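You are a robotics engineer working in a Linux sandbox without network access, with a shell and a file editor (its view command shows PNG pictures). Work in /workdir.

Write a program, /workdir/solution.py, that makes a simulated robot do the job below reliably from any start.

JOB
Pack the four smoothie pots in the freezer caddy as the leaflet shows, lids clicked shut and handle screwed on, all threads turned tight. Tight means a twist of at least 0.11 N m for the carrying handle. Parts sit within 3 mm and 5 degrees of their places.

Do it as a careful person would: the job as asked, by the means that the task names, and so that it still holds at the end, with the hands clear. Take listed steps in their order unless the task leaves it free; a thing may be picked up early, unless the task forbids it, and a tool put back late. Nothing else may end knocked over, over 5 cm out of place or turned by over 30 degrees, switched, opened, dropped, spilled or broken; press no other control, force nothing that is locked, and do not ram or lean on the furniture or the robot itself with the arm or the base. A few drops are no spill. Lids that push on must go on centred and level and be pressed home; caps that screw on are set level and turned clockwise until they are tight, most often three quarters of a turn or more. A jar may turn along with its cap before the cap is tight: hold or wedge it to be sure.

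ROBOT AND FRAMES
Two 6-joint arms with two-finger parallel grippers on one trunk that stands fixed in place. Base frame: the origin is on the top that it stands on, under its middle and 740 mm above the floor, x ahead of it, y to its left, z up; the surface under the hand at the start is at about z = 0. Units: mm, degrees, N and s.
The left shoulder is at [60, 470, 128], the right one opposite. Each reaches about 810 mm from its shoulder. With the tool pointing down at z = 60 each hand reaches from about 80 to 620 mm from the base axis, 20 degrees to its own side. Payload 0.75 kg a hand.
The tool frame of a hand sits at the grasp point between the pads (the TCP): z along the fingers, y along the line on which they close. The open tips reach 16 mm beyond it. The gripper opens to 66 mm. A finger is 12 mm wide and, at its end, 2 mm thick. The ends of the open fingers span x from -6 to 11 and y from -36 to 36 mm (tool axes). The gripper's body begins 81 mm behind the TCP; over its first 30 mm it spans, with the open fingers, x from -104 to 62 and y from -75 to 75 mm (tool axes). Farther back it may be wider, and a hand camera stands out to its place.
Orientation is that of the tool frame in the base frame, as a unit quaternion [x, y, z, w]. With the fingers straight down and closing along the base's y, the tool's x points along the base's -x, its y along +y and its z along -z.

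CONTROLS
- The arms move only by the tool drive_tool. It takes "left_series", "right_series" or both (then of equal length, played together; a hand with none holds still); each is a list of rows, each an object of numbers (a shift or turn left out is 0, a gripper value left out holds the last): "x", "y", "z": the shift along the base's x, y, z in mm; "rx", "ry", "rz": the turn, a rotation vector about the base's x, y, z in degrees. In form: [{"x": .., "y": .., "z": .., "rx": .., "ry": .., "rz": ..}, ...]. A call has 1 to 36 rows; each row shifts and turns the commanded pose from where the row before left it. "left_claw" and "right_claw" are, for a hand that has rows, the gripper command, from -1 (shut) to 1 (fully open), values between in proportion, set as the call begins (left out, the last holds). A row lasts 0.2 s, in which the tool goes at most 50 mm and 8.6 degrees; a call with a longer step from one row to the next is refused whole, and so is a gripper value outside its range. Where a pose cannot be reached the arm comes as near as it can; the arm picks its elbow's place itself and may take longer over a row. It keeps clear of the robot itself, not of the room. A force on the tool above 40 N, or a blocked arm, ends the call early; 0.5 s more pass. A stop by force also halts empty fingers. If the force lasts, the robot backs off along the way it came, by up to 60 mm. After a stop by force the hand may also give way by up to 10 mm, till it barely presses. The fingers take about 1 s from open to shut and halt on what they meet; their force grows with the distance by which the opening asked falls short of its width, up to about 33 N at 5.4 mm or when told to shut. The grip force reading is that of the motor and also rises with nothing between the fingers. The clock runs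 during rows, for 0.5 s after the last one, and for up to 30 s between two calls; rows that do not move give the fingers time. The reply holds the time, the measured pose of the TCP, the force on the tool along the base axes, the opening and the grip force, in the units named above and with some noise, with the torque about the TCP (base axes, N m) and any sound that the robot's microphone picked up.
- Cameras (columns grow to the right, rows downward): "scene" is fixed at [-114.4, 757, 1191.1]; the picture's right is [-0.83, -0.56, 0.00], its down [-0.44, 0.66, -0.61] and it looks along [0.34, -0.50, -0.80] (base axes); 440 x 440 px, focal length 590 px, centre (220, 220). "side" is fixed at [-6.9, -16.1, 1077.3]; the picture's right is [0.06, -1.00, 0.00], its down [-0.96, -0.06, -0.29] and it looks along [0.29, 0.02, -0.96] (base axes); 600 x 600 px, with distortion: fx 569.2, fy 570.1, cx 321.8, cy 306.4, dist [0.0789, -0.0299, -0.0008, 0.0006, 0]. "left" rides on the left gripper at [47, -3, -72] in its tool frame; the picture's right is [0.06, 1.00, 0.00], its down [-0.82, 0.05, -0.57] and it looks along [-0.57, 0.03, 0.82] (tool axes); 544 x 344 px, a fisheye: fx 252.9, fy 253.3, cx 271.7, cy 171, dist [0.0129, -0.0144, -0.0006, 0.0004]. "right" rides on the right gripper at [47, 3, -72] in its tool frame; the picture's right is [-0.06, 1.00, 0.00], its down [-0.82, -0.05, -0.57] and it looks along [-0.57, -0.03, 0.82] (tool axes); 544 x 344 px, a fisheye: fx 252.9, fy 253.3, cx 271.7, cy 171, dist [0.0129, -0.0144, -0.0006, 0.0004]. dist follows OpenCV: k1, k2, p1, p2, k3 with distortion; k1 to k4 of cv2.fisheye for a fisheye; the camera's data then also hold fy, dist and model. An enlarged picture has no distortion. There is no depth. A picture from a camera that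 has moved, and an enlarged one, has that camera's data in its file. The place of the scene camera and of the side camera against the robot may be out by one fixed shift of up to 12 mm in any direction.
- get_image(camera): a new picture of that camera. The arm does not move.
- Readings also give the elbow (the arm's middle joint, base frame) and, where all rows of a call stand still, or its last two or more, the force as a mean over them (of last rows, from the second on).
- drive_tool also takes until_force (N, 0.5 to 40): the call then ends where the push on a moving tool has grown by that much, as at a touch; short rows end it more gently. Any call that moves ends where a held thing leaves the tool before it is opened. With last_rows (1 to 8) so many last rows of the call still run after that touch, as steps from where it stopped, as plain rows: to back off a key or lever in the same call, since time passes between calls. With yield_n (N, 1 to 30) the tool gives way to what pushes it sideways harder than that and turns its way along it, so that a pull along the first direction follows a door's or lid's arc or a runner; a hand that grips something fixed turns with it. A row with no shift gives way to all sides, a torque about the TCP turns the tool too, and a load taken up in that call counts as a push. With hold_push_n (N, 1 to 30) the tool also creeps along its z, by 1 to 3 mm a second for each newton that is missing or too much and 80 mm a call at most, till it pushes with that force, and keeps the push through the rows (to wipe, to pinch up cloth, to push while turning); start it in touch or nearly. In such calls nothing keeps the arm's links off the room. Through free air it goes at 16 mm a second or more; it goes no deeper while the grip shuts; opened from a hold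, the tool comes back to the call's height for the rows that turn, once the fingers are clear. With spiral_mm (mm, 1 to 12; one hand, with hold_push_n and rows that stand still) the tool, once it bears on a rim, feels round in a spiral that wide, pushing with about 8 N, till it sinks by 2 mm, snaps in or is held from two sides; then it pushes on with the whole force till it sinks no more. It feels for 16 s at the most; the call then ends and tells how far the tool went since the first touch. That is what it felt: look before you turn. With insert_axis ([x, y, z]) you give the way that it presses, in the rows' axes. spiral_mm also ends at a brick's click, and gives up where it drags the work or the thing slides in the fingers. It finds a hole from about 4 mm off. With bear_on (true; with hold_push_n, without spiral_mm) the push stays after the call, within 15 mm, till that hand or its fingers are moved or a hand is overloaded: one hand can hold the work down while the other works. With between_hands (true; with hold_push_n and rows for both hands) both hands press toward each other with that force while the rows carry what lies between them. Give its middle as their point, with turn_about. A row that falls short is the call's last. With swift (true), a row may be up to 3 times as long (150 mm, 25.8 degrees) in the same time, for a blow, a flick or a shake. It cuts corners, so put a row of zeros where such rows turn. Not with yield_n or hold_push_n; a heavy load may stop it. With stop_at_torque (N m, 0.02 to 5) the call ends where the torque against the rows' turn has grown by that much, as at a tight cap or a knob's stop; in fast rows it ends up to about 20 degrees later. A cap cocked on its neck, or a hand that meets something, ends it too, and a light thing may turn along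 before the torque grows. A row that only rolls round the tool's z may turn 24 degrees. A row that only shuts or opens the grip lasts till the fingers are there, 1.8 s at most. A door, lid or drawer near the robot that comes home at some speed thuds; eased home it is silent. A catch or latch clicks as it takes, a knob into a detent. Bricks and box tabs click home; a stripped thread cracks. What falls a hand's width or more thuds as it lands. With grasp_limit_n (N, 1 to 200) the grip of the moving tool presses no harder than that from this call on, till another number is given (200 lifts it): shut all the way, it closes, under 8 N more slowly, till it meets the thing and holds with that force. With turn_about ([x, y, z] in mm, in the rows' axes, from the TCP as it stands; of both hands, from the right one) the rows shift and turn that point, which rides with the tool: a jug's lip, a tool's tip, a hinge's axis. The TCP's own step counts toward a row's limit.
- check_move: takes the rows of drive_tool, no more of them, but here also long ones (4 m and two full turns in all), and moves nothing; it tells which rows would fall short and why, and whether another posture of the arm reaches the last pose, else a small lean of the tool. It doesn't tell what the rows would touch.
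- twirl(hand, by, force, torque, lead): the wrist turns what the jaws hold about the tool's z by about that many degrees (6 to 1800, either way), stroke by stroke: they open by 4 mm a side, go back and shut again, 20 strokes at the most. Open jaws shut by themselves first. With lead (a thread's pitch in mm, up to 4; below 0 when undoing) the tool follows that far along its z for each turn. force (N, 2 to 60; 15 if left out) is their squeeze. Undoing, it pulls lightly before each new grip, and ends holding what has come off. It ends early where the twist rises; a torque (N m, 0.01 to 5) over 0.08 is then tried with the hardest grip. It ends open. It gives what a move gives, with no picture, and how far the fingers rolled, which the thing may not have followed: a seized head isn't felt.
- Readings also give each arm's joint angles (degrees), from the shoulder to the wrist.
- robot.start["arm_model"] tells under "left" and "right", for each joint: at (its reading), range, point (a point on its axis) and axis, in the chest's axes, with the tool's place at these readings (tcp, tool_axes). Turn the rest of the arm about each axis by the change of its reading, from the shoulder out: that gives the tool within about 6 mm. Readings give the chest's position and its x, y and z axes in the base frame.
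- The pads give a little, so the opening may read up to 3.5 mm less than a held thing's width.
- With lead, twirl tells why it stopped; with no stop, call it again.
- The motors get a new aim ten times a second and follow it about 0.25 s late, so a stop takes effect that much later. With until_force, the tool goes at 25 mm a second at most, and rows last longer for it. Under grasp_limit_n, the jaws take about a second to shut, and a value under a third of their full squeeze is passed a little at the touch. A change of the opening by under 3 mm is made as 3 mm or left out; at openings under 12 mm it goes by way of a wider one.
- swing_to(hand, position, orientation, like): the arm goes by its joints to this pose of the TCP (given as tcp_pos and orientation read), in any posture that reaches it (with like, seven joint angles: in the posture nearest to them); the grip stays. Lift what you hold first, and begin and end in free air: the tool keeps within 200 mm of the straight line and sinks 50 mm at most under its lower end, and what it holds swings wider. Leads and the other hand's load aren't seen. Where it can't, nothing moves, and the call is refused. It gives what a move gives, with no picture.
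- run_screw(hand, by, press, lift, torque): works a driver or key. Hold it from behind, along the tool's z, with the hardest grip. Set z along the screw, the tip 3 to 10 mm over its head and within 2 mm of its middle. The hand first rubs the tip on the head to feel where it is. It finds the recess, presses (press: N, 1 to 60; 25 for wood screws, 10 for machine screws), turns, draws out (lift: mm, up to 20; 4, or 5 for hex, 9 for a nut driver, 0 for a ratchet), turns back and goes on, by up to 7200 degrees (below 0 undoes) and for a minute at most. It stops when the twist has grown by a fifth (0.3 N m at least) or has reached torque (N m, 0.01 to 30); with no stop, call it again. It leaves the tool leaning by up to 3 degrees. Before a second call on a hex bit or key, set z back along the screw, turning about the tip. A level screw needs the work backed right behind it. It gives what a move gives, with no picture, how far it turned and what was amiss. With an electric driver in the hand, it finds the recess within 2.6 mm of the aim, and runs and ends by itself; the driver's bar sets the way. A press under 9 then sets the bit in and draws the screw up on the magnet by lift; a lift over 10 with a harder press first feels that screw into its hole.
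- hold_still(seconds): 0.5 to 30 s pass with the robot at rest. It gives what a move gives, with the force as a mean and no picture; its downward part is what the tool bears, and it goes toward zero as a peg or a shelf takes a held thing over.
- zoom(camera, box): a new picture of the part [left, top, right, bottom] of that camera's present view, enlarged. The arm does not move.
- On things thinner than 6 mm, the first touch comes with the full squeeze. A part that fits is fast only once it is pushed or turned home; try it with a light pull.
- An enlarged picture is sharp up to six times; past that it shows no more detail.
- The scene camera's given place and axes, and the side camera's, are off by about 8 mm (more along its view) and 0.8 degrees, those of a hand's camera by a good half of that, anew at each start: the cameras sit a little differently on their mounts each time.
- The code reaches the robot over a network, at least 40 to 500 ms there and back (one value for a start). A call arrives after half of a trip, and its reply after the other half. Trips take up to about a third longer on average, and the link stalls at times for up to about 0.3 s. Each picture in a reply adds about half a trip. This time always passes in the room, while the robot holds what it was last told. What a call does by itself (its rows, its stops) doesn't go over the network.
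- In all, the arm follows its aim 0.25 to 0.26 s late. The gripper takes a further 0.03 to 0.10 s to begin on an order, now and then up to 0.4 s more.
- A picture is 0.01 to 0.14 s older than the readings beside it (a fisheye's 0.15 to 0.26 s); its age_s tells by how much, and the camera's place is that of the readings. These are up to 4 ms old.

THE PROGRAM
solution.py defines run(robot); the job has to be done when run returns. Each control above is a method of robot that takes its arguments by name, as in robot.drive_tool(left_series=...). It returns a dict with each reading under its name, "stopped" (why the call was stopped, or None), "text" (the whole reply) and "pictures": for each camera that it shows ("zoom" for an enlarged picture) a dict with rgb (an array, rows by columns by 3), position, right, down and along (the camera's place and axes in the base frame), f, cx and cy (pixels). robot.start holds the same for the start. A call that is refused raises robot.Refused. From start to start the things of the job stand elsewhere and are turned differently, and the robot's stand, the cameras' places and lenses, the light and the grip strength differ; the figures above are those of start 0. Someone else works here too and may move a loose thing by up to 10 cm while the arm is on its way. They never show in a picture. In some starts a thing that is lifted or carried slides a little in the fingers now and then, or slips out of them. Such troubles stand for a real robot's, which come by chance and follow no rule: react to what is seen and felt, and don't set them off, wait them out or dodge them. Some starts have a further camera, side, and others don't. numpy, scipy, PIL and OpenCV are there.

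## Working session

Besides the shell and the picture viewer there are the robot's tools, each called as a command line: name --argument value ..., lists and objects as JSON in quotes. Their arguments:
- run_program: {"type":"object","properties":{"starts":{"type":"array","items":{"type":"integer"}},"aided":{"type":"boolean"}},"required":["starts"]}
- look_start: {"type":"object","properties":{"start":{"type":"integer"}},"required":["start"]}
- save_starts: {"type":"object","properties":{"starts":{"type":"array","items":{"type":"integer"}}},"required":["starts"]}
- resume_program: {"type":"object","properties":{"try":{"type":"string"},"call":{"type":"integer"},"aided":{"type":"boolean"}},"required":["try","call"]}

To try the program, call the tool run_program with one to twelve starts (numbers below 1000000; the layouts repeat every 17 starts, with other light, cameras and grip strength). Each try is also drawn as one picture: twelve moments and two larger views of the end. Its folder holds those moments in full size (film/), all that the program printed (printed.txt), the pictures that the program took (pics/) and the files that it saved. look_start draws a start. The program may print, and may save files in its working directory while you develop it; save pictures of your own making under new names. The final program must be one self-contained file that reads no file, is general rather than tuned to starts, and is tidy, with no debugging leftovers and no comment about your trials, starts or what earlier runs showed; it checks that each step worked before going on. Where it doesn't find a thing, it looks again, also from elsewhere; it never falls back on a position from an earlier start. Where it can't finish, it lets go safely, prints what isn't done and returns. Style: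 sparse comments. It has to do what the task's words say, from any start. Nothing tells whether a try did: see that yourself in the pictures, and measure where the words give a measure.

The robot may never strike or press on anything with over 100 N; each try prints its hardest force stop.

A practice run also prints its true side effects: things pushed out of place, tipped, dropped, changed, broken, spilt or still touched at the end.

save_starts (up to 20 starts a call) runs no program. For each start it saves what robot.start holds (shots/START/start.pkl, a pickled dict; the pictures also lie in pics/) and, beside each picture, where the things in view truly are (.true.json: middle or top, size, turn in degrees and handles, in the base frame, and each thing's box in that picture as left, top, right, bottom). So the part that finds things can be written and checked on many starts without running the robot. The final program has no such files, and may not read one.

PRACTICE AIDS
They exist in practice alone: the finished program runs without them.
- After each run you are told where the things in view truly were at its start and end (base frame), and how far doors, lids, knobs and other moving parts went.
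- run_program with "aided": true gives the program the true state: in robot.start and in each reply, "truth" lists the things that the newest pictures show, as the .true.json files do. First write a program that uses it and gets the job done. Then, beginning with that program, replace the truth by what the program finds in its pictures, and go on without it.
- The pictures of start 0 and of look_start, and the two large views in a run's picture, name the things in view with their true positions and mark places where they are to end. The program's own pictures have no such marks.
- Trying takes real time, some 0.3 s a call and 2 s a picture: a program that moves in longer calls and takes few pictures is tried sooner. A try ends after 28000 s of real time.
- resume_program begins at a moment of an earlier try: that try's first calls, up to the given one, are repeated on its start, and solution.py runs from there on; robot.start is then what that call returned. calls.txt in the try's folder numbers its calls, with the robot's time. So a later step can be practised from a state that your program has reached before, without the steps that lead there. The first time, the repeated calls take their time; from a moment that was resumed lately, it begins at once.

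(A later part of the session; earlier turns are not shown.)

run_program --starts '[103,104,105,106,107,108,109,110,111,112,113,114]' --aided true

```text
start 103: the program ran to its end; ended at 1543 s after 882 calls; force stops 0; side effects: none; picture: runs/044_start103/film.png
truly, at the start (base frame, mm): freezer caddy middle [358.0, -32.0, 24.0], turned -88.0 degrees; freezer pot middle [460.0, 249.0, 39.0], turned 92.0 degrees; frozen spinach block middle [342.0, -249.0, 19.0], turned -4.0 degrees; banana chunk middle [237.0, -264.0, 20.0], turned -149.0 degrees; freezer pot middle [417.0, 172.0, 39.0], turned -93.0 degrees; frozen carrot block middle [408.0, -186.0, 19.0], turned -58.0 degrees; mango cube middle [245.0, -214.0, 19.0], turned -138.0 degrees; freezer pot middle [263.0, 214.0, 39.0], turned 47.0 degrees; frozen raspberry block middle [267.0, -329.0, 19.0], turned 127.0 degrees; hulled strawberry middle [350.0, -365.0, 22.0], turned -90.0 degrees; freezer pot middle [350.0, 130.0, 39.0], turned -90.0 degrees; frozen blueberry block middle [428.0, -291.0, 19.0], turned -76.0 degrees; kiwi chunk middle [304.0, -393.0, 17.0], turned -105.0 degrees; pot lid middle [350.0, 310.0, 14.0], turned -90.0 degrees; pot lid middle [208.0, 376.0, 10.0], turned 52.0 degrees; pot lid middle [140.0, 188.0, 6.0], turned -111.0 degrees
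truly, at the end (base frame, mm): freezer caddy middle [358.0, -32.0, 24.0], turned -88.0 degrees; freezer pot middle [316.0, -78.0, 45.0], turned 56.0 degrees; frozen spinach block middle [401.0, 13.0, 29.0], turned 13.0 degrees; banana chunk middle [401.0, 13.0, 52.0], turned -144.0 degrees; freezer pot middle [403.0, -74.0, 45.0], turned -172.0 degrees; frozen carrot block middle [403.0, -74.0, 29.0], turned -48.0 degrees; mango cube middle [403.0, -74.0, 51.0], turned -89.0 degrees; freezer pot middle [313.0, 12.0, 45.0], turned 57.0 degrees; frozen raspberry block middle [313.0, 11.0, 29.0], turned 154.0 degrees; hulled strawberry middle [312.0, 11.0, 54.0], turned -43.0 degrees; freezer pot middle [401.0, 14.0, 45.0], turned -132.0 degrees; frozen blueberry block middle [316.0, -77.0, 29.0], turned -43.0 degrees; kiwi chunk middle [317.0, -79.0, 49.0], turned -65.0 degrees; pot lid middle [313.0, 12.0, 75.0], turned -102.0 degrees; pot lid middle [316.0, -78.0, 75.0], turned -171.0 degrees; pot lid middle [403.0, -74.0, 75.0], turned -145.0 degrees

start 104: the program ran to its end; ended at 1725 s after 984 calls; force stops 0; side effects: none; picture: runs/044_start104/film.png
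truly, at the start (base frame, mm): freezer caddy middle [322.0, 50.0, 24.0], turned 5.0 degrees; freezer pot middle [480.0, 345.0, 39.0], turned -22.0 degrees; frozen spinach block middle [426.0, -192.0, 19.0], turned 58.0 degrees; banana chunk middle [327.0, -281.0, 20.0], turned -23.0 degrees; freezer pot middle [275.0, 330.0, 39.0], turned 111.0 degrees; frozen carrot block middle [479.0, -96.0, 17.0], turned -60.0 degrees; mango cube middle [275.0, -115.0, 19.0], turned -90.0 degrees; freezer pot middle [350.0, 320.0, 39.0], turned -90.0 degrees; frozen raspberry block middle [449.0, -258.0, 19.0], turned 100.0 degrees; hulled strawberry middle [374.0, -284.0, 22.0], turned -9.0 degrees; freezer pot middle [350.0, 230.0, 39.0], turned -90.0 degrees; frozen blueberry block middle [241.0, -269.0, 19.0], turned 83.0 degrees; kiwi chunk middle [349.0, -204.0, 17.0], turned -91.0 degrees; pot lid middle [384.0, 403.0, 14.0], turned -109.0 degrees; pot lid middle [231.0, 487.0, 6.0], turned -66.0 degrees; pot lid middle [73.0, 309.0, 6.0], turned -51.0 degrees
truly, at the end (base frame, mm): freezer caddy middle [322.0, 49.0, 24.0], turned 5.0 degrees; freezer pot middle [370.0, 10.0, 45.0], turned -23.0 degrees; frozen spinach block middle [274.0, 89.0, 29.0], turned 49.0 degrees; banana chunk middle [275.0, 90.0, 52.0], turned 50.0 degrees; freezer pot middle [282.0, 2.0, 45.0], turned 78.0 degrees; frozen carrot block middle [362.0, 98.0, 29.0], turned 59.0 degrees; mango cube middle [363.0, 98.0, 51.0], turned -86.0 degrees; freezer pot middle [362.0, 98.0, 45.0], turned -93.0 degrees; frozen raspberry block middle [282.0, 2.0, 29.0], turned 136.0 degrees; hulled strawberry middle [281.0, 2.0, 54.0], turned 30.0 degrees; freezer pot middle [274.0, 90.0, 45.0], turned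 -113.0 degrees; frozen blueberry block middle [370.0, 11.0, 29.0], turned 92.0 degrees; kiwi chunk middle [370.0, 11.0, 49.0], turned -79.0 degrees; pot lid middle [362.0, 98.0, 75.0], turned -150.0 degrees; pot lid middle [370.0, 10.0, 75.0], turned 33.0 degrees; pot lid middle [282.0, 2.0, 75.0], turned -111.0 degrees

start 105: the program ran to its end; ended at 1659 s after 877 calls; force stops 0; side effects: none; picture: runs/044_start105/film.png
truly, at the start (base frame, mm): freezer caddy middle [348.0, 46.0, 24.0], turned -90.0 degrees; freezer pot middle [481.0, 326.0, 39.0], turned -93.0 degrees; frozen spinach block middle [423.0, -117.0, 19.0], turned 66.0 degrees; banana chunk middle [337.0, -297.0, 20.0], turned -170.0 degrees; freezer pot middle [440.0, 230.0, 39.0], turned -90.0 degrees; frozen carrot block middle [263.0, -315.0, 18.0], turned -126.0 degrees; mango cube middle [119.0, -86.0, 11.0], turned 70.0 degrees; freezer pot middle [350.0, 320.0, 39.0], turned -90.0 degrees; frozen raspberry block middle [275.0, -190.0, 19.0], turned -90.0 degrees; hulled strawberry middle [218.0, -185.0, 17.0], turned 169.0 degrees; freezer pot middle [350.0, 230.0, 39.0], turned -90.0 degrees; frozen blueberry block middle [417.0, -303.0, 19.0], turned 86.0 degrees; kiwi chunk middle [336.0, -118.0, 17.0], turned 172.0 degrees; pot lid middle [350.0, 410.0, 14.0], turned -90.0 degrees; pot lid middle [240.0, 441.0, 14.0], turned 153.0 degrees; pot lid middle [260.0, 320.0, 14.0], turned -90.0 degrees
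truly, at the end (base frame, mm): freezer caddy middle [348.0, 46.0, 24.0], turned -89.0 degrees; freezer pot middle [304.0, 3.0, 45.0], turned -157.0 degrees; frozen spinach block middle [391.0, 91.0, 29.0], turned 123.0 degrees; banana chunk middle [392.0, 91.0, 52.0], turned 15.0 degrees; freezer pot middle [392.0, 3.0, 45.0], turned -110.0 degrees; frozen carrot block middle [392.0, 2.0, 29.0], turned -9.0 degrees; mango cube middle [392.0, 1.0, 51.0], turned 90.0 degrees; freezer pot middle [303.0, 90.0, 45.0], turned -100.0 degrees; frozen raspberry block middle [302.0, 91.0, 29.0], turned -33.0 degrees; hulled strawberry middle [303.0, 92.0, 54.0], turned -21.0 degrees; freezer pot middle [391.0, 91.0, 45.0], turned -100.0 degrees; frozen blueberry block middle [304.0, 2.0, 29.0], turned 125.0 degrees; kiwi chunk middle [304.0, 3.0, 49.0], turned 179.0 degrees; pot lid middle [303.0, 90.0, 75.0], turned -116.0 degrees; pot lid middle [304.0, 3.0, 75.0], turned 120.0 degrees; pot lid middle [392.0, 3.0, 75.0], turned -107.0 degrees

start 106: the program ran to its end; ended at 2125 s after 1221 calls; force stops 0; side effects: none; picture: runs/044_start106/film.png
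truly, at the start (base frame, mm): freezer caddy middle [348.0, 15.0, 24.0], turned -4.0 degrees; freezer pot middle [411.0, 297.0, 39.0], turned 166.0 degrees; frozen spinach block middle [234.0, -350.0, 19.0], turned 39.0 degrees; banana chunk middle [353.0, -224.0, 20.0], turned 101.0 degrees; freezer pot middle [390.0, 180.0, 39.0], turned -90.0 degrees; frozen carrot block middle [427.0, -261.0, 17.0], turned 173.0 degrees; mango cube middle [170.0, -166.0, 16.0], turned -144.0 degrees; freezer pot middle [316.0, 252.0, 39.0], turned 5.0 degrees; frozen raspberry block middle [170.0, -243.0, 16.0], turned 98.0 degrees; hulled strawberry middle [350.0, -274.0, 22.0], turned 66.0 degrees; freezer pot middle [300.0, 180.0, 39.0], turned -90.0 degrees; frozen blueberry block middle [409.0, -368.0, 17.0], turned -78.0 degrees; kiwi chunk middle [277.0, -183.0, 17.0], turned 156.0 degrees; pot lid middle [300.0, 360.0, 14.0], turned -90.0 degrees; pot lid middle [18.0, 254.0, 6.0], turned 15.0 degrees; pot lid middle [210.0, 270.0, 14.0], turned -90.0 degrees
truly, at the end (base frame, mm): freezer caddy middle [348.0, 15.0, 24.0], turned -4.0 degrees; freezer pot middle [388.0, -33.0, 45.0], turned 92.0 degrees; frozen spinach block middle [309.0, 62.0, 29.0], turned 68.0 degrees; banana chunk middle [309.0, 64.0, 52.0], turned 84.0 degrees; freezer pot middle [395.0, 56.0, 45.0], turned -39.0 degrees; frozen carrot block middle [395.0, 57.0, 29.0], turned 111.0 degrees; mango cube middle [395.0, 57.0, 51.0], turned -93.0 degrees; freezer pot middle [301.0, -25.0, 45.0], turned -17.0 degrees; frozen raspberry block middle [300.0, -25.0, 29.0], turned 62.0 degrees; hulled strawberry middle [301.0, -24.0, 54.0], turned 96.0 degrees; freezer pot middle [308.0, 63.0,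 45.0], turned -85.0 degrees; frozen blueberry block middle [391.0, -32.0, 29.0], turned -12.0 degrees; kiwi chunk middle [386.0, -28.0, 49.0], turned 154.0 degrees; pot lid middle [301.0, -25.0, 75.0], turned -131.0 degrees; pot lid middle [388.0, -33.0, 75.0], turned 117.0 degrees; pot lid middle [308.0, 63.0, 75.0], turned -97.0 degrees

start 107: the program ran to its end; ended at 1451 s after 856 calls; force stops 0; side effects: none; picture: runs/044_start107/film.png
truly, at the start (base frame, mm): freezer caddy middle [209.0, 8.0, 24.0], turned 178.0 degrees; freezer pot middle [391.0, 246.0, 39.0], turned 144.0 degrees; frozen spinach block middle [382.0, -140.0, 19.0], turned 99.0 degrees; banana chunk middle [313.0, -233.0, 20.0], turned -77.0 degrees; freezer pot middle [374.0, 162.0, 39.0], turned 1.0 degrees; frozen carrot block middle [303.0, -312.0, 19.0], turned -63.0 degrees; mango cube middle [225.0, -165.0, 19.0], turned -90.0 degrees; freezer pot middle [221.0, 383.0, 39.0], turned -179.0 degrees; frozen raspberry block middle [298.0, -170.0, 19.0], turned -32.0 degrees; hulled strawberry middle [243.0, -311.0, 22.0], turned -17.0 degrees; freezer pot middle [300.0, 180.0, 39.0], turned -90.0 degrees; frozen blueberry block middle [401.0, -341.0, 19.0], turned 5.0 degrees; kiwi chunk middle [169.0, -251.0, 14.0], turned 92.0 degrees; pot lid middle [319.0, 368.0, 14.0], turned -118.0 degrees; pot lid middle [55.0, 305.0, 6.0], turned -12.0 degrees; pot lid middle [210.0, 270.0, 14.0], turned -90.0 degrees
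truly, at the end (base frame, mm): freezer caddy middle [209.0, 8.0, 24.0], turned 178.0 degrees; freezer pot middle [255.0, 51.0, 45.0], turned 113.0 degrees; frozen spinach block middle [251.0, -37.0, 29.0], turned 99.0 degrees; banana chunk middle [253.0, -38.0, 52.0], turned -53.0 degrees; freezer pot middle [163.0, -34.0, 45.0], turned 27.0 degrees; frozen carrot block middle [163.0, -33.0, 29.0], turned -75.0 degrees; mango cube middle [163.0, -33.0, 51.0], turned -92.0 degrees; freezer pot middle [166.0, 54.0, 45.0], turned 73.0 degrees; frozen raspberry block middle [254.0, 50.0, 29.0], turned -35.0 degrees; hulled strawberry middle [255.0, 50.0, 54.0], turned 10.0 degrees; freezer pot middle [252.0, -37.0, 45.0], turned -108.0 degrees; frozen blueberry block middle [165.0, 54.0, 29.0], turned 66.0 degrees; kiwi chunk middle [166.0, 54.0, 49.0], turned 68.0 degrees; pot lid middle [255.0, 51.0, 75.0], turned 178.0 degrees; pot lid middle [166.0, 54.0, 75.0], turned -16.0 degrees; pot lid middle [163.0, -34.0, 75.0], turned -176.0 degrees

start 108: the program ran to its end; ended at 1675 s after 960 calls; force stops 1, the hardest at 40 N; side effects: none; picture: runs/044_start108/film.png
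truly, at the start (base frame, mm): freezer caddy middle [354.0, -44.0, 24.0], turned -84.0 degrees; freezer pot middle [473.0, 164.0, 39.0], turned -91.0 degrees; frozen spinach block middle [224.0, -384.0, 17.0], turned -98.0 degrees; banana chunk middle [499.0, -345.0, 14.0], turned -91.0 degrees; freezer pot middle [264.0, 215.0, 39.0], turned 143.0 degrees; frozen carrot block middle [404.0, -386.0, 19.0], turned 50.0 degrees; mango cube middle [200.0, -221.0, 11.0], turned -136.0 degrees; freezer pot middle [350.0, 220.0, 39.0], turned -90.0 degrees; frozen raspberry block middle [274.0, -264.0, 19.0], turned -44.0 degrees; hulled strawberry middle [297.0, -354.0, 22.0], turned -23.0 degrees; freezer pot middle [374.0, 116.0, 39.0], turned 51.0 degrees; frozen blueberry block middle [477.0, -417.0, 16.0], turned 68.0 degrees; kiwi chunk middle [371.0, -301.0, 17.0], turned 21.0 degrees; pot lid middle [350.0, 310.0, 14.0], turned -90.0 degrees; pot lid middle [253.0, 399.0, 6.0], turned -144.0 degrees; pot lid middle [134.0, 179.0, 6.0], turned 79.0 degrees
truly, at the end (base frame, mm): freezer caddy middle [354.0, -44.0, 24.0], turned -84.0 degrees; freezer pot middle [401.0, -84.0, 45.0], turned -130.0 degrees; frozen spinach block middle [393.0, 5.0, 29.0], turned -43.0 degrees; banana chunk middle [393.0, 5.0, 52.0], turned 168.0 degrees; freezer pot middle [305.0, -5.0, 45.0], turned 152.0 degrees; frozen carrot block middle [401.0, -83.0, 29.0], turned 85.0 degrees; mango cube middle [402.0, -83.0, 51.0], turned -173.0 degrees; freezer pot middle [314.0, -93.0, 45.0], turned -115.0 degrees; frozen raspberry block middle [305.0, -5.0, 29.0], turned -26.0 degrees; hulled strawberry middle [306.0, -6.0, 54.0], turned 15.0 degrees; freezer pot middle [392.0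, 5.0, 45.0], turned 45.0 degrees; frozen blueberry block middle [314.0, -93.0, 29.0], turned 128.0 degrees; kiwi chunk middle [316.0, -93.0, 49.0], turned 49.0 degrees; pot lid middle [305.0, -5.0, 75.0], turned -162.0 degrees; pot lid middle [314.0, -93.0, 75.0], turned 11.0 degrees; pot lid middle [401.0, -84.0, 75.0], turned 42.0 degrees

start 109: the program ran to its end; ended at 1808 s after 1064 calls; force stops 0; side effects: none; picture: runs/044_start109/film.png
truly, at the start (base frame, mm): freezer caddy middle [374.0, -49.0, 24.0], turned -96.0 degrees; freezer pot middle [482.0, 266.0, 39.0], turned 76.0 degrees; frozen spinach block middle [276.0, -387.0, 19.0], turned -90.0 degrees; banana chunk middle [483.0, -399.0, 16.0], turned 131.0 degrees; freezer pot middle [421.0, 147.0, 39.0], turned 100.0 degrees; frozen carrot block middle [478.0, -227.0, 17.0], turned -82.0 degrees; mango cube middle [237.0, -214.0, 19.0], turned -150.0 degrees; freezer pot middle [350.0, 220.0, 39.0], turned -90.0 degrees; frozen raspberry block middle [482.0, -301.0, 16.0], turned 91.0 degrees; hulled strawberry middle [410.0, -324.0, 22.0], turned 51.0 degrees; freezer pot middle [350.0, 130.0, 39.0], turned -90.0 degrees; frozen blueberry block middle [344.0, -289.0, 19.0], turned -167.0 degrees; kiwi chunk middle [395.0, -201.0, 17.0], turned -15.0 degrees; pot lid middle [372.0, 299.0, 14.0], turned 171.0 degrees; pot lid middle [202.0, 330.0, 12.0], turned 85.0 degrees; pot lid middle [202.0, 239.0, 12.0], turned 121.0 degrees
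truly, at the end (base frame, mm): freezer caddy middle [374.0, -48.0, 24.0], turned -96.0 degrees; freezer pot middle [326.0, -88.0, 45.0], turned -41.0 degrees; frozen spinach block middle [422.0, -9.0, 29.0], turned -62.0 degrees; banana chunk middle [422.0, -9.0, 52.0], turned -174.0 degrees; freezer pot middle [421.0, -10.0, 45.0], turned 49.0 degrees; frozen carrot block middle [413.0, -97.0, 29.0], turned 145.0 degrees; mango cube middle [412.0, -97.0, 51.0], turned -96.0 degrees; freezer pot middle [335.0, 1.0, 45.0], turned -90.0 degrees; frozen raspberry block middle [335.0, 0.0, 29.0], turned 170.0 degrees; hulled strawberry middle [335.0, 1.0, 54.0], turned 94.0 degrees; freezer pot middle [413.0, -97.0, 45.0], turned -108.0 degrees; frozen blueberry block middle [325.0, -89.0, 29.0], turned -149.0 degrees; kiwi chunk middle [325.0, -88.0, 49.0], turned -20.0 degrees; pot lid middle [413.0, -97.0, 75.0], turned -178.0 degrees; pot lid middle [326.0, -88.0, 75.0], turned -159.0 degrees; pot lid middle [335.0, 1.0, 75.0], turned 122.0 degrees

start 110: the program ran to its end; ended at 1665 s after 949 calls; force stops 1, the hardest at 40 N; side effects: none; picture: runs/044_start110/film.png
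truly, at the start (base frame, mm): freezer caddy middle [378.0, 63.0, 24.0], turned -90.0 degrees; freezer pot middle [467.0, 343.0, 39.0], turned -29.0 degrees; frozen spinach block middle [459.0, -239.0, 19.0], turned 23.0 degrees; banana chunk middle [458.0, -127.0, 20.0], turned 69.0 degrees; freezer pot middle [461.0, 242.0, 39.0], turned -36.0 degrees; frozen carrot block middle [242.0, -285.0, 19.0], turned -39.0 degrees; mango cube middle [275.0, -115.0, 19.0], turned -90.0 degrees; freezer pot middle [327.0, 327.0, 39.0], turned 114.0 degrees; frozen raspberry block middle [343.0, -318.0, 17.0], turned 46.0 degrees; hulled strawberry middle [377.0, -242.0, 22.0], turned 99.0 degrees; freezer pot middle [366.0, 235.0, 39.0], turned 24.0 degrees; frozen blueberry block middle [270.0, -180.0, 19.0], turned -164.0 degrees; kiwi chunk middle [403.0, -99.0, 17.0], turned 63.0 degrees; pot lid middle [350.0, 410.0, 14.0], turned -90.0 degrees; pot lid middle [217.0, 489.0, 6.0], turned -98.0 degrees; pot lid middle [229.0, 361.0, 14.0], turned -141.0 degrees
truly, at the end (base frame, mm): freezer caddy middle [378.0, 63.0, 24.0], turned -90.0 degrees; freezer pot middle [334.0, 19.0, 45.0], turned -150.0 degrees; frozen spinach block middle [421.0, 107.0, 29.0], turned -70.0 degrees; banana chunk middle [420.0, 107.0, 52.0], turned 146.0 degrees; freezer pot middle [422.0, 19.0, 45.0], turned -77.0 degrees; frozen carrot block middle [422.0, 19.0, 29.0], turned -31.0 degrees; mango cube middle [424.0, 19.0, 51.0], turned -89.0 degrees; freezer pot middle [333.0, 106.0, 45.0], turned 110.0 degrees; frozen raspberry block middle [334.0, 106.0, 29.0], turned -121.0 degrees; hulled strawberry middle [333.0, 106.0, 54.0], turned -70.0 degrees; freezer pot middle [421.0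, 108.0, 45.0], turned 16.0 degrees; frozen blueberry block middle [336.0, 18.0, 29.0], turned -158.0 degrees; kiwi chunk middle [335.0, 19.0, 49.0], turned 75.0 degrees; pot lid middle [333.0, 106.0, 75.0], turned -131.0 degrees; pot lid middle [334.0, 19.0, 75.0], turned 117.0 degrees; pot lid middle [422.0, 20.0, 75.0], turned -159.0 degrees

start 111: the program ran to its end; ended at 1495 s after 871 calls; force stops 0; side effects: none; picture: runs/044_start111/film.png
truly, at the start (base frame, mm): freezer caddy middle [208.0, 11.0, 24.0], turned -179.0 degrees; freezer pot middle [434.0, 281.0, 39.0], turned -136.0 degrees; frozen spinach block middle [230.0, -299.0, 19.0], turned -15.0 degrees; banana chunk middle [385.0, -224.0, 20.0], turned -121.0 degrees; freezer pot middle [390.0, 180.0, 39.0], turned -90.0 degrees; frozen carrot block middle [398.0, -110.0, 16.0], turned -13.0 degrees; mango cube middle [155.0, -175.0, 11.0], turned -49.0 degrees; freezer pot middle [300.0, 270.0, 39.0], turned -90.0 degrees; frozen raspberry block middle [290.0, -231.0, 19.0], turned 109.0 degrees; hulled strawberry middle [318.0, -399.0, 10.0], turned -159.0 degrees; freezer pot middle [300.0, 180.0, 39.0], turned -90.0 degrees; frozen blueberry block middle [300.0, -139.0, 19.0], turned -140.0 degrees; kiwi chunk middle [211.0, -199.0, 17.0], turned -76.0 degrees; pot lid middle [325.0, 379.0, 14.0], turned -4.0 degrees; pot lid middle [47.0, 318.0, 6.0], turned 146.0 degrees; pot lid middle [210.0, 270.0, 14.0], turned -90.0 degrees
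truly, at the end (base frame, mm): freezer caddy middle [208.0, 11.0, 24.0], turned -179.0 degrees; freezer pot middle [164.0, 56.0, 45.0], turned 55.0 degrees; frozen spinach block middle [252.0, -32.0, 29.0], turned 6.0 degrees; banana chunk middle [252.0, -31.0, 52.0], turned -92.0 degrees; freezer pot middle [164.0, -32.0, 45.0], turned -107.0 degrees; frozen carrot block middle [164.0, -32.0, 29.0], turned -25.0 degrees; mango cube middle [165.0, -34.0, 51.0], turned -90.0 degrees; freezer pot middle [251.0, 56.0, 45.0], turned -117.0 degrees; frozen raspberry block middle [251.0, 56.0, 29.0], turned 134.0 degrees; hulled strawberry middle [252.0, 56.0, 54.0], turned 146.0 degrees; freezer pot middle [252.0, -32.0, 45.0], turned -108.0 degrees; frozen blueberry block middle [164.0, 55.0, 29.0], turned -117.0 degrees; kiwi chunk middle [163.0, 55.0, 49.0], turned -56.0 degrees; pot lid middle [251.0, 56.0, 75.0], turned -50.0 degrees; pot lid middle [164.0, 56.0, 75.0], turned 144.0 degrees; pot lid middle [164.0, -32.0, 75.0], turned 145.0 degrees

start 112: the program ran to its end; ended at 1982 s after 1020 calls; force stops 0; side effects: none; picture: runs/044_start112/film.png
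truly, at the start (base frame, mm): freezer caddy middle [359.0, 60.0, 24.0], turned -96.0 degrees; freezer pot middle [440.0, 320.0, 39.0], turned -90.0 degrees; frozen spinach block middle [251.0, -127.0, 19.0], turned 31.0 degrees; banana chunk middle [237.0, -291.0, 20.0], turned -106.0 degrees; freezer pot middle [440.0, 230.0, 39.0], turned -90.0 degrees; frozen carrot block middle [358.0, -219.0, 19.0], turned -116.0 degrees; mango cube middle [144.0, -123.0, 11.0], turned -21.0 degrees; freezer pot middle [350.0, 320.0, 39.0], turned -90.0 degrees; frozen raspberry block middle [217.0, -229.0, 16.0], turned 69.0 degrees; hulled strawberry middle [338.0, -308.0, 22.0], turned 53.0 degrees; freezer pot middle [350.0, 230.0, 39.0], turned -90.0 degrees; frozen blueberry block middle [421.0, -226.0, 19.0], turned 3.0 degrees; kiwi chunk middle [318.0, -119.0, 17.0], turned 52.0 degrees; pot lid middle [350.0, 410.0, 14.0], turned -90.0 degrees; pot lid middle [227.0, 498.0, 6.0], turned 137.0 degrees; pot lid middle [202.0, 316.0, 12.0], turned -163.0 degrees
truly, at the end (base frame, mm): freezer caddy middle [359.0, 60.0, 24.0], turned -96.0 degrees; freezer pot middle [310.0, 21.0, 45.0], turned 152.0 degrees; frozen spinach block middle [407.0, 99.0, 29.0], turned 36.0 degrees; banana chunk middle [407.0, 99.0, 52.0], turned 68.0 degrees; freezer pot middle [406.0, 99.0, 45.0], turned -8.0 degrees; frozen carrot block middle [398.0, 12.0, 29.0], turned -42.0 degrees; mango cube middle [397.0, 12.0, 51.0], turned -6.0 degrees; freezer pot middle [319.0, 108.0, 45.0], turned -96.0 degrees; frozen raspberry block middle [318.0, 107.0, 29.0], turned 76.0 degrees; hulled strawberry middle [318.0, 108.0, 54.0], turned -78.0 degrees; freezer pot middle [398.0, 12.0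, 45.0], turned -57.0 degrees; frozen blueberry block middle [310.0, 20.0, 29.0], turned 33.0 degrees; kiwi chunk middle [310.0, 21.0, 49.0], turned 55.0 degrees; pot lid middle [319.0, 108.0, 75.0], turned -133.0 degrees; pot lid middle [310.0, 21.0, 75.0], turned 43.0 degrees; pot lid middle [398.0, 12.0, 75.0], turned -59.0 degrees

start 113: the program ran to its end; ended at 447 s after 233 calls; force stops 6, the hardest at 40 N; side effects: none; picture: runs/044_start113/film.png
truly, at the start (base frame, mm): freezer caddy middle [372.0, -41.0, 24.0], turned -95.0 degrees; freezer pot middle [424.0, 225.0, 39.0], turned 117.0 degrees; frozen spinach block middle [290.0, -241.0, 19.0], turned 136.0 degrees; banana chunk middle [431.0, -272.0, 20.0], turned 7.0 degrees; freezer pot middle [413.0, 136.0, 39.0], turned -89.0 degrees; frozen carrot block middle [469.0, -200.0, 19.0], turned 96.0 degrees; mango cube middle [191.0, -218.0, 11.0], turned -92.0 degrees; freezer pot middle [350.0, 220.0, 39.0], turned -90.0 degrees; frozen raspberry block middle [241.0, -326.0, 19.0], turned 110.0 degrees; hulled strawberry middle [324.0, -370.0, 22.0], turned 169.0 degrees; freezer pot middle [323.0, 121.0, 39.0], turned 9.0 degrees; frozen blueberry block middle [481.0, -344.0, 16.0], turned 8.0 degrees; kiwi chunk middle [351.0, -238.0, 17.0], turned -9.0 degrees; pot lid middle [350.0, 310.0, 14.0], turned -90.0 degrees; pot lid middle [249.0, 344.0, 14.0], turned -10.0 degrees; pot lid middle [128.0, 268.0, 6.0], turned 75.0 degrees
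truly, at the end (base frame, mm): freezer caddy middle [372.0, -41.0, 24.0], turned -95.0 degrees; freezer pot middle [424.0, 225.0, 39.0], turned 117.0 degrees; frozen spinach block middle [290.0, -241.0, 19.0], turned 136.0 degrees; banana chunk middle [431.0, -272.0, 20.0], turned 7.0 degrees; freezer pot middle [420.0, -2.0, 45.0], turned -38.0 degrees; frozen carrot block middle [469.0, -200.0, 19.0], turned 96.0 degrees; mango cube middle [191.0, -218.0, 11.0], turned -92.0 degrees; freezer pot middle [350.0, 220.0, 39.0], turned -90.0 degrees; frozen raspberry block middle [241.0, -326.0, 19.0], turned 110.0 degrees; hulled strawberry middle [324.0, -370.0, 22.0], turned 169.0 degrees; freezer pot middle [378.0, 128.0, 39.0], turned 11.0 degrees; frozen blueberry block middle [481.0, -344.0, 16.0], turned 8.0 degrees; kiwi chunk middle [351.0, -238.0, 17.0], turned -9.0 degrees; pot lid middle [350.0, 310.0, 14.0], turned -90.0 degrees; pot lid middle [249.0, 344.0, 14.0], turned -10.0 degrees; pot lid middle [128.0, 268.0, 6.0], turned 75.0 degrees
While clearing the hands: the left arm was stopped: stopped in row 3 (left hand): the force on the tool passed its limit at 40 N (the readings are from after the stop); the commanded pose is now the measured one

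start 114: the program ran to its end; ended at 1809 s after 875 calls; force stops 0; side effects: none; picture: runs/044_start114/film.png
truly, at the start (base frame, mm): freezer caddy middle [368.0, 58.0, 24.0], turned -89.0 degrees; freezer pot middle [473.0, 313.0, 39.0], turned -77.0 degrees; frozen spinach block middle [350.0, -190.0, 19.0], turned -90.0 degrees; banana chunk middle [257.0, -216.0, 20.0], turned 32.0 degrees; freezer pot middle [449.0, 204.0, 39.0], turned -120.0 degrees; frozen carrot block middle [433.0, -186.0, 19.0], turned 169.0 degrees; mango cube middle [178.0, -117.0, 11.0], turned 175.0 degrees; freezer pot middle [350.0, 320.0, 39.0], turned -90.0 degrees; frozen raspberry block middle [380.0, -317.0, 17.0], turned 160.0 degrees; hulled strawberry middle [306.0, -305.0, 22.0], turned -1.0 degrees; freezer pot middle [350.0, 230.0, 39.0], turned -90.0 degrees; frozen blueberry block middle [479.0, -265.0, 16.0], turned 88.0 degrees; kiwi chunk middle [350.0, -115.0, 17.0], turned -90.0 degrees; pot lid middle [332.0, 404.0, 14.0], turned 35.0 degrees; pot lid middle [113.0, 259.0, 6.0], turned -90.0 degrees; pot lid middle [197.0, 351.0, 11.0], turned -89.0 degrees
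truly, at the end (base frame, mm): freezer caddy middle [368.0, 58.0, 24.0], turned -89.0 degrees; freezer pot middle [324.0, 14.0, 45.0], turned -156.0 degrees; frozen spinach block middle [411.0, 103.0, 29.0], turned 144.0 degrees; banana chunk middle [410.0, 102.0, 52.0], turned -122.0 degrees; freezer pot middle [411.0, 103.0, 45.0], turned -93.0 degrees; frozen carrot block middle [413.0, 14.0, 29.0], turned -174.0 degrees; mango cube middle [413.0, 15.0, 51.0], turned 179.0 degrees; freezer pot middle [323.0, 102.0, 45.0], turned -96.0 degrees; frozen raspberry block middle [324.0, 102.0, 29.0], turned 170.0 degrees; hulled strawberry middle [323.0, 103.0, 54.0], turned -128.0 degrees; freezer pot middle [412.0, 15.0, 45.0], turned -83.0 degrees; frozen blueberry block middle [324.0, 15.0, 29.0], turned 18.0 degrees; kiwi chunk middle [324.0, 15.0, 49.0], turned -80.0 degrees; pot lid middle [324.0, 14.0, 75.0], turned 9.0 degrees; pot lid middle [412.0, 15.0, 75.0], turned -67.0 degrees; pot lid middle [323.0, 102.0, 75.0], turned -85.0 degrees
```

```bash
cd /workdir && sed -n '/STEP 3/,$p' runs/044_start113/out.txt | cut -c1-210 | head -70; tail -30 runs/044_start113/calls.txt | cut -c1-220
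```

```text
 119 === STEP 3 pot in the orange well t=229 real 270
 121   inspect pot 0.85 [322.89 120.55  38.38] tilt 0.4 #14
 123   inspect pot 0.84 [322.98 120.47  38.69] tilt 0.4 #15
 123 plan pot direct 2.7173687235639705 ('right', 24) relay inf False
 126   above 0.32 [-1.46 -0.36 -0.74  0.04  0.03  0.07] #16
 134   gripped [-0.58 -0.    0.97  0.3  -0.48  0.43] w 0.0 [64.92 48.68 48.68  2.21 59.99 -1.5 ]
 134 TROUBLE the pot is not between the fingers
 138   caddy 396 402 [0.05 0.43 0.05 0.08 0.04 0.04]
 141   inspect pot 0.57 [324.27 138.19  43.93] tilt 63.2 #17
 143   inspect pot 0.23 [325.93 112.36  36.97] tilt 60.8 #18
 149 search pot on_top [(array([382., 126.]), 1.36), (array([379., 127.,  42.]), np.float64(0.71)), (array([404., 121.,  40.]), np.float64(0.42)), (array([304., 244.,  25.]), np.float64(0.38))]
 151   inspect pot 0.82 [380.4  126.38  37.98] tilt 0.4 #19
 153   inspect pot 0.68 [380.83 126.24  38.66] tilt 1.0 #20
 153 plan pot direct 5.009658653164306 ('left', -24) relay inf False
 155   above 0.97 [-0.84 -0.05 -0.73 -0.04 -0.02 -0.26] #21
 161   gripped [ 0.23  0.02 -0.68 -0.14 -0.17 -0.01] w 51.8 [ 53.92  43.09  58.89 -14.8   98.2  -32.1 ]
 162   reference 0.89 [-0.21 -0.02 -0.23 -0.11 -0.16 -0.04] #22
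 166   in hand 0.66 w 51.8 [ 0.04  0.01 -0.01 -0.24 -0.17 -0.06] #23
 166   caddy 262 269 [-1.02  0.83 -0.64 -0.04  0.39 -0.12]
 166   load at [-2.03 -0.09 76.81] TRUE [-1.66 -0.14 77.  ]
 169   in hand 0.81 w 51.8 [-0.02 -0.02  0.03 -0.26 -0.08 -0.03] #24
 169   caddy 241 246 [ 0.03 -0.1  -0.39 -0.17  0.27  0.  ]
 169   load at [-1.48 -0.43 23.82] TRUE [-1.66 -0.14 24.  ]
 174    text drive_tool ['stopped in row 4 (left hand): the force on the tool passed its limit at 40 N (the readings are from after the stop); the commanded pose is now the measured one']
 174 TROUBLE the left arm was stopped: stopped in row 4 (left hand): the force on the tool passed its limit at 40 N (the readings are from after the stop); the commanded pose is now the measured one
 178    text drive_tool ['stopped in row 2 (left hand): the force on the tool passed its limit at 40 N (the readings are from after the stop); the commanded pose is now the measured one']
 178 TROUBLE the left arm was stopped: stopped in row 2 (left hand): the force on the tool passed its limit at 40 N (the readings are from after the stop); the commanded pose is now the measured one
 181    text drive_tool ['stopped in row 3 (left hand): the force on the tool passed its limit at 40 N (the readings are from after the stop); the commanded pose is now the measured one']
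 181 TROUBLE the left arm was stopped: stopped in row 3 (left hand): the force on the tool passed its limit at 40 N (the readings are from after the stop); the commanded pose is now the measured one
 187   in hand 0.84 w 51.8 [ 0.47  0.01  0.15 -0.06  1.94 -0.  ] #25
 189   set down [ 0.27 -0.   -0.64 -0.18 -0.34 -0.28] [ 53.48  41.93  60.44 -13.7   96.51 -32.1 ]
 195   caddy 398 406 [ 1.03 -0.99  0.23  0.04  0.01  0.11]
 197   inspect pot 0.84 [379.49 126.65  38.  ] tilt 0.4 #26
 199   inspect pot 0.8 [379.66 126.75  38.5 ] tilt 0.6 #27
 199 plan pot direct 5.1543286768708585 ('left', 24) relay 1.0978149024033148 ('left', 0, array([105. ,  70. ,  30.2]), np.float64(0.00011459665254114654))
 201   above 0.83 [-0.41 -0.24  0.16 -0.05 -0.02 -0.06] #28
 206   gripped [ 0.1   0.58 -0.2   0.05  0.12 -0.03] w 52.0 [ 47.94  14.19 107.38  -1.79  34.49   2.2 ]
 207   reference 0.51 [-0.24 -0.01 -0.16  0.07 -0.56 -0.09] #29
 211   in hand 0.58 w 52.0 [ 0.23 -0.07  0.22  0.14 -0.38 -0.04] #30
 211   caddy 136 139 [-1.24  0.1   0.01  0.37  0.04  0.01]
 211   load at [-3.93 -1.86 80.78] TRUE [-2.57 -1.23 81.  ]
 213    text drive_tool ['stopped in row 4 (left hand): the force on the tool passed its limit at 40 N (the readings are from after the stop); the commanded pose is now the measured one']
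 213 TROUBLE the left arm was stopped: stopped in row 4 (left hand): the force on the tool passed its limit at 40 N (the readings are from after the stop); the commanded pose is now the measured one
 216    text drive_tool ['stopped in row 3 (left hand): the force on the tool passed its limit at 40 N (the readings are from after the stop); the commanded pose is now the measured one']
 216 TROUBLE the left arm was stopped: stopped in row 3 (left hand): the force on the tool passed its limit at 40 N (the readings are from after the stop); the commanded pose is now the measured one
 216 FAILED Traceback (most recent call last):
  File "/workdir/dev/exp.py", line 140, in play2
    P('=== STEP',i,name,'t=%.0f'%max(a.reply.get('clock',0) for a in J.arms),'real %.0f'%(time.time()-T0)); save(J,'s%02d.pkl'%i,i); J.persist(f)
                                                                                                                                     ~~~~~~~~~^^^
  File "/tmp/core_12417.py", line 2183, in persist
    raise last
  File "/tmp/core_12417.py", line 2176, in persist
    self.recover()
    ~~~~~~~~~~~~^^
  File "/tmp/core_12417.py", line 2161, in recover
    self.rise(arm, 55, 8)
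    ~~~~~~~~~^^^^^^^^^^^^
  File "/tmp/core_12417.py", line 1283, in rise
    arm.go(self.raised(arm, arm.pose, arm.pose[2, 3] + by), speed, claw)
    ~~~~~~^^^^^^^^^^^^^^^^^^^^^^^^^^^^^^^^^^^^^^^^^^^^^^^^^^^^^^^^^^^^^^
  File "/tmp/core_12417.py", line 424, in go
    self.go_joints(goal, speed, claw, rest)
    ~~~~~~~~~~~~~~^^^^^^^^^^^^^^^^^^^^^^^^^
  File "/tmp/core_12417.py", line 434, in go_joints
    self.command(aims + aims[-1:] * rest + [goal + self.lag(goal, 0)] * (rest > 0), claw)
    ~~~~~~~~~~~~^^^^^^^^^^^^^^^^^^^^^^^^^^^^^^^^^^^^^^^^^^^^^^^^^^^^^^^^^^^^^^^^^^^^^^^^^
  File "/tmp/core_12417.py", line 417, in command
    self.drive(rows[i:i + 36], claw)
    ~~~~~~~~~~^^^^^^^^^^^^^^^^^^^^^^
  File "/tmp/core_12417.py", line 360, in drive
204 403.2 s drive_tool
205 404.8 s drive_tool
206 405.9 s drive_tool
207 406.5 s zoom
208 408.5 s drive_tool
209 409.6 s drive_tool
210 413.1 s drive_tool
211 413.6 s zoom
212 416.3 s drive_tool
213 417.8 s drive_tool
214 418.7 s drive_tool
215 419.6 s swing_to
216 420.7 s drive_tool
217 421.6 s drive_tool
218 422.5 s swing_to
219 423.7 s drive_tool
220 424.6 s drive_tool
221 425.5 s swing_to
222 428.2 s drive_tool
223 431.3 s drive_tool
224 433.2 s drive_tool
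225 433.7 s zoom
226 435.7 s drive_tool
227 437.2 s drive_tool
228 438.3 s drive_tool
229 439.3 s drive_tool
230 441.3 s drive_tool
231 443.2 s drive_tool
232 446.3 s drive_tool
233 446.4 s get_image
```

```bash
cd /workdir && sed -n '/STEP 13/,/STEP 14/p' runs/044_start106/out.txt | grep -v "caddy \|in hand\|load at" | cut -c1-170 | head -70; grep -h "^ *[0-9]* end" runs/044_*/out.txt
```

```text
 732 === STEP 13 kiwi in its pot t=1248 real 1303
 734   inspect kiwi 0.93 [ 279.18 -183.1    16.99] tilt 1.1 #133
 736   inspect kiwi 0.72 [ 279.67 -182.78   16.7 ] tilt 2.1 #134
 736 plan kiwi direct 0.7178631787036519 ('right', 8) relay inf False
 738   above 0.77 [ 0.32 -0.63 -0.06 -0.01 -0.01 -0.  ] #135
 743   gripped [-0.37 -0.33 -0.34  0.07 -0.1   0.22] w 30.1 [ 53.4    8.08 120.36  -1.4   43.89   1.3 ]
 744   reference 0.62 [ 0.02 -0.04  0.04 -0.   -0.   -0.  ] #136
 756   lined up [ 0.62 -0.2  -1.14  0.25 -0.47  0.08] [53.55 36.48 59.38 -0.73 76.91  0.95]
 779   lined up [ 0.19 -0.66 -0.24 -0.12 -0.01 -0.9 ] [53.5  36.76 62.56 -0.62 72.86 -0.14]
 786   under blueberry block 0.76 [-1.91  0.92]
 786   under pot 0.3 [-0.49  0.28]
 786   seated kiwi 0.62 [-3.45  1.94  0.13] tilt 0.1 yaw -0.5 right 8 TRUE [-3.62  1.44 -0.3 ] #145
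 786   stack 4.6 [ 0.28 -0.03 -1.91  0.92 -3.79  2.19]
 786   nudge kiwi [ 1.88 -1.26  0.  ] side 5.9 right 16 -1 1 z [-0.26  0.17 -0.95]
 789   lined up [ 0.41 -0.96 -0.76 -0.14 -0.01 -0.02] [49.09 44.39 49.31 16.85 87.55 -2.96]
 801   lined up [-0.1   0.26 -0.49  0.12 -0.12 -0.19] [49.5  44.77 51.41 16.8  85.3  -3.45]
 806   beside 0.8773366942895988 [-0.09  1.22  2.28  0.31  0.09 -0.06]
 815   under blueberry block 0.7 [-1.58  1.56]
 815   under pot 0.34 [-0.2  0.6]
 815   seated kiwi 0.68 [-3.45  2.96  0.14] tilt 0.1 yaw 0.7 right 8 TRUE [-3.69  2.44 -0.3 ] #146
 815   stack 5.2 [ 0.28 -0.03 -1.58  1.56 -3.78  3.21]
 815   nudge kiwi [ 2.2  -1.65  0.  ] side 7.5 right 16 -1 1 z [-0.25  0.18 -0.95]
 820   lined up [-0.5  -0.2   0.83  0.05 -0.09 -0.01] [48.98 44.14 50.03 16.78 86.35 -0.4 ]
 827   lined up [ 0.22 -0.47  1.28  0.37 -0.02 -0.23] [49.66 44.54 52.1  16.65 84.03 -0.65]
 832   beside -0.5284998621939636 [-0.15  0.82  2.01  0.31  0.13  0.08]
 841   under blueberry block 0.74 [-1.55  2.22]
 841   under pot 0.45 [-0.43  0.65]
 841   seated kiwi 0.71 [-4.11  3.94  0.12] tilt 0.2 yaw 0.6 right 8 TRUE [-4.76  3.37 -0.3 ] #147
 841   stack 6.1 [-0.43  0.65 -1.55  2.22 -4.44  4.19]
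 841   nudge kiwi [ 2.9  -1.97  0.  ] side 7.8 right 16 -1 1 z [-0.26  0.17 -0.95]
 847   lined up [-0.25  0.1   1.33 -0.21 -0.69  0.08] [48.84 44.99 48.69 17.36 87.9  -2.77]
 854   lined up [ 0.34 -0.08 -0.14  0.14  0.13 -0.14] [49.66 44.92 51.2  16.64 85.09 -2.98]
 859   beside -0.1172359059453556 [-0.75  1.37  1.33  0.02 -0.   -0.21]
 868   under blueberry block 0.66 [-0.93  2.54]
 868   under pot 0.51 [-0.37  0.84]
 868   seated kiwi 0.76 [-4.25  4.61  0.12] tilt 0.2 yaw 0.2 right 8 TRUE [-4.83  4.37 -0.3 ] #148
 868   stack 6.7 [-0.37  0.84 -0.93  2.54 -4.58  4.86]
 868   nudge kiwi [ 3.65 -2.32  0.  ] side 9.1 right 16 -1 1 z [-0.26  0.17 -0.95]
 871   lined up [ 0.07 -0.01  1.16 -0.02 -0.04  0.09] [49.14 45.25 48.07 16.71 88.4  -4.  ]
 878   lined up [ 0.16 -0.05 -0.22 -0.07  0.24  0.23] [49.71 45.15 50.72 16.68 85.49 -4.15]
 883   beside -0.1322452675803738 [-0.57  0.71  2.06  0.19 -0.55  0.03]
 892   under blueberry block 0.62 [1.21 2.3 ]
 892   under pot 0.54 [-0.19  0.95]
 892   seated kiwi 0.71 [-2.55  4.46  0.11] tilt 0.1 yaw -0.5 right 8 TRUE [-2.83  4.51 -0.3 ] #149
 892   stack 5.5 [-0.19  0.95  1.21  2.3  -2.88  4.71]
 892   nudge kiwi [ 4.09 -2.41  0.  ] side 6.2 right 36 -1 1 z [-0.27  0.16 -0.95]
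 897   lined up [-0.12  0.21  0.08  0.11 -0.03 -0.16] [50.21 45.18 47.97 16.63 88.99 -4.96]
 906   lined up [-0.24 -0.33 -0.62  0.15 -0.1  -0.13] [50.63 45.62 49.24 16.65 87.31 -4.99]
 911   beside -0.09449425354894103 [-0.55  1.68  1.01  0.6   0.18 -0.04]
 920   under blueberry block 0.59 [1.9  2.27]
 920   under pot 0.48 [0.03 0.97]
 920   seated kiwi 0.72 [-2.46  4.99  0.08] tilt 0.1 yaw -1.2 right 8 TRUE [-2.83  4.51 -0.3 ] #150
 920   stack 5.9 [ 0.03  0.97  1.9   2.27 -2.79  5.24]
 920   nudge kiwi [ 4.69 -2.97  0.  ] side 6.9 right 16 -1 1 z [-0.26  0.17 -0.95]
 923   lined up [ 0.67  0.03  1.22 -0.   -0.12 -0.12] [49.18 45.11 48.33 16.75 88.45 -4.28]
 930   lined up [ 0.43 -0.1   1.37  0.11 -0.16 -0.11] [49.66 45.48 50.48 16.82 85.96 -4.59]
 935   beside -0.40766911651396986 [-0.67  1.    1.2   0.62  0.02 -0.16]
 944   under blueberry block 0.65 [3.14 1.9 ]
 944   under pot 0.55 [0.11 0.96]
 944   seated kiwi 0.73 [-1.87  5.16  0.07] tilt 0.1 yaw 1.1 right 8 TRUE [-1.9   5.57 -0.3 ] #151
 944   stack 6.4 [ 0.11  0.96  3.14  1.9  -2.2   5.4 ]
 945 MID freezer_pot purple 0.11 0.97 45.0 6.0 {'tilt': 0, 'foot_top_z': [14.0, 76.0]}
 945 MID frozen_spinach_block green 1.89 -0.83 29.0 -18.0 {'tilt': 0, 'foot_top_z': [18.0, 40.0]}
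 945 MID banana_chunk green 1.75 1.16 52.0 -2.0 {'tilt': 0, 'foot_top_z': [40.0, 64.0]}
 945 MID freezer_pot orange 0.03 0.18 45.0 -35.0 {'tilt': 0, 'foot_top_z': [14.0, 76.0]}
 945 MID frozen_carrot_block orange 0.03 0.18 29.0 25.0 {'tilt': 0, 'foot_top_z': [18.0, 40.0]}
 945 MID mango_cube orange 0.03 0.18 51.0 0.0 {'tilt': 0, 'foot_top_z': [40.0, 62.0]}
 945 MID freezer_pot pink -0.1 0.82 45.0 -12.0 {'tilt': 0, 'foot_top_z': [14.0, 76.0]}
 945 MID frozen_raspberry_block pink -1.16 1.75 29.0 -24.0 {'tilt': 0, 'foot_top_z': [18.0, 40.0]}
 945 MID hulled_strawberry pink -0.17 1.82 54.0 11.0 {'tilt': 0, 'foot_top_z': [40.0, 67.0]}
 882 end []
 984 end []
 877 end []
1221 end ['the kiwi is not within 3 mm and 5 degrees of its place']
 856 end []
 960 end []
1064 end []
 949 end []
 871 end []
1020 end []
 233 end []
 875 end []
```

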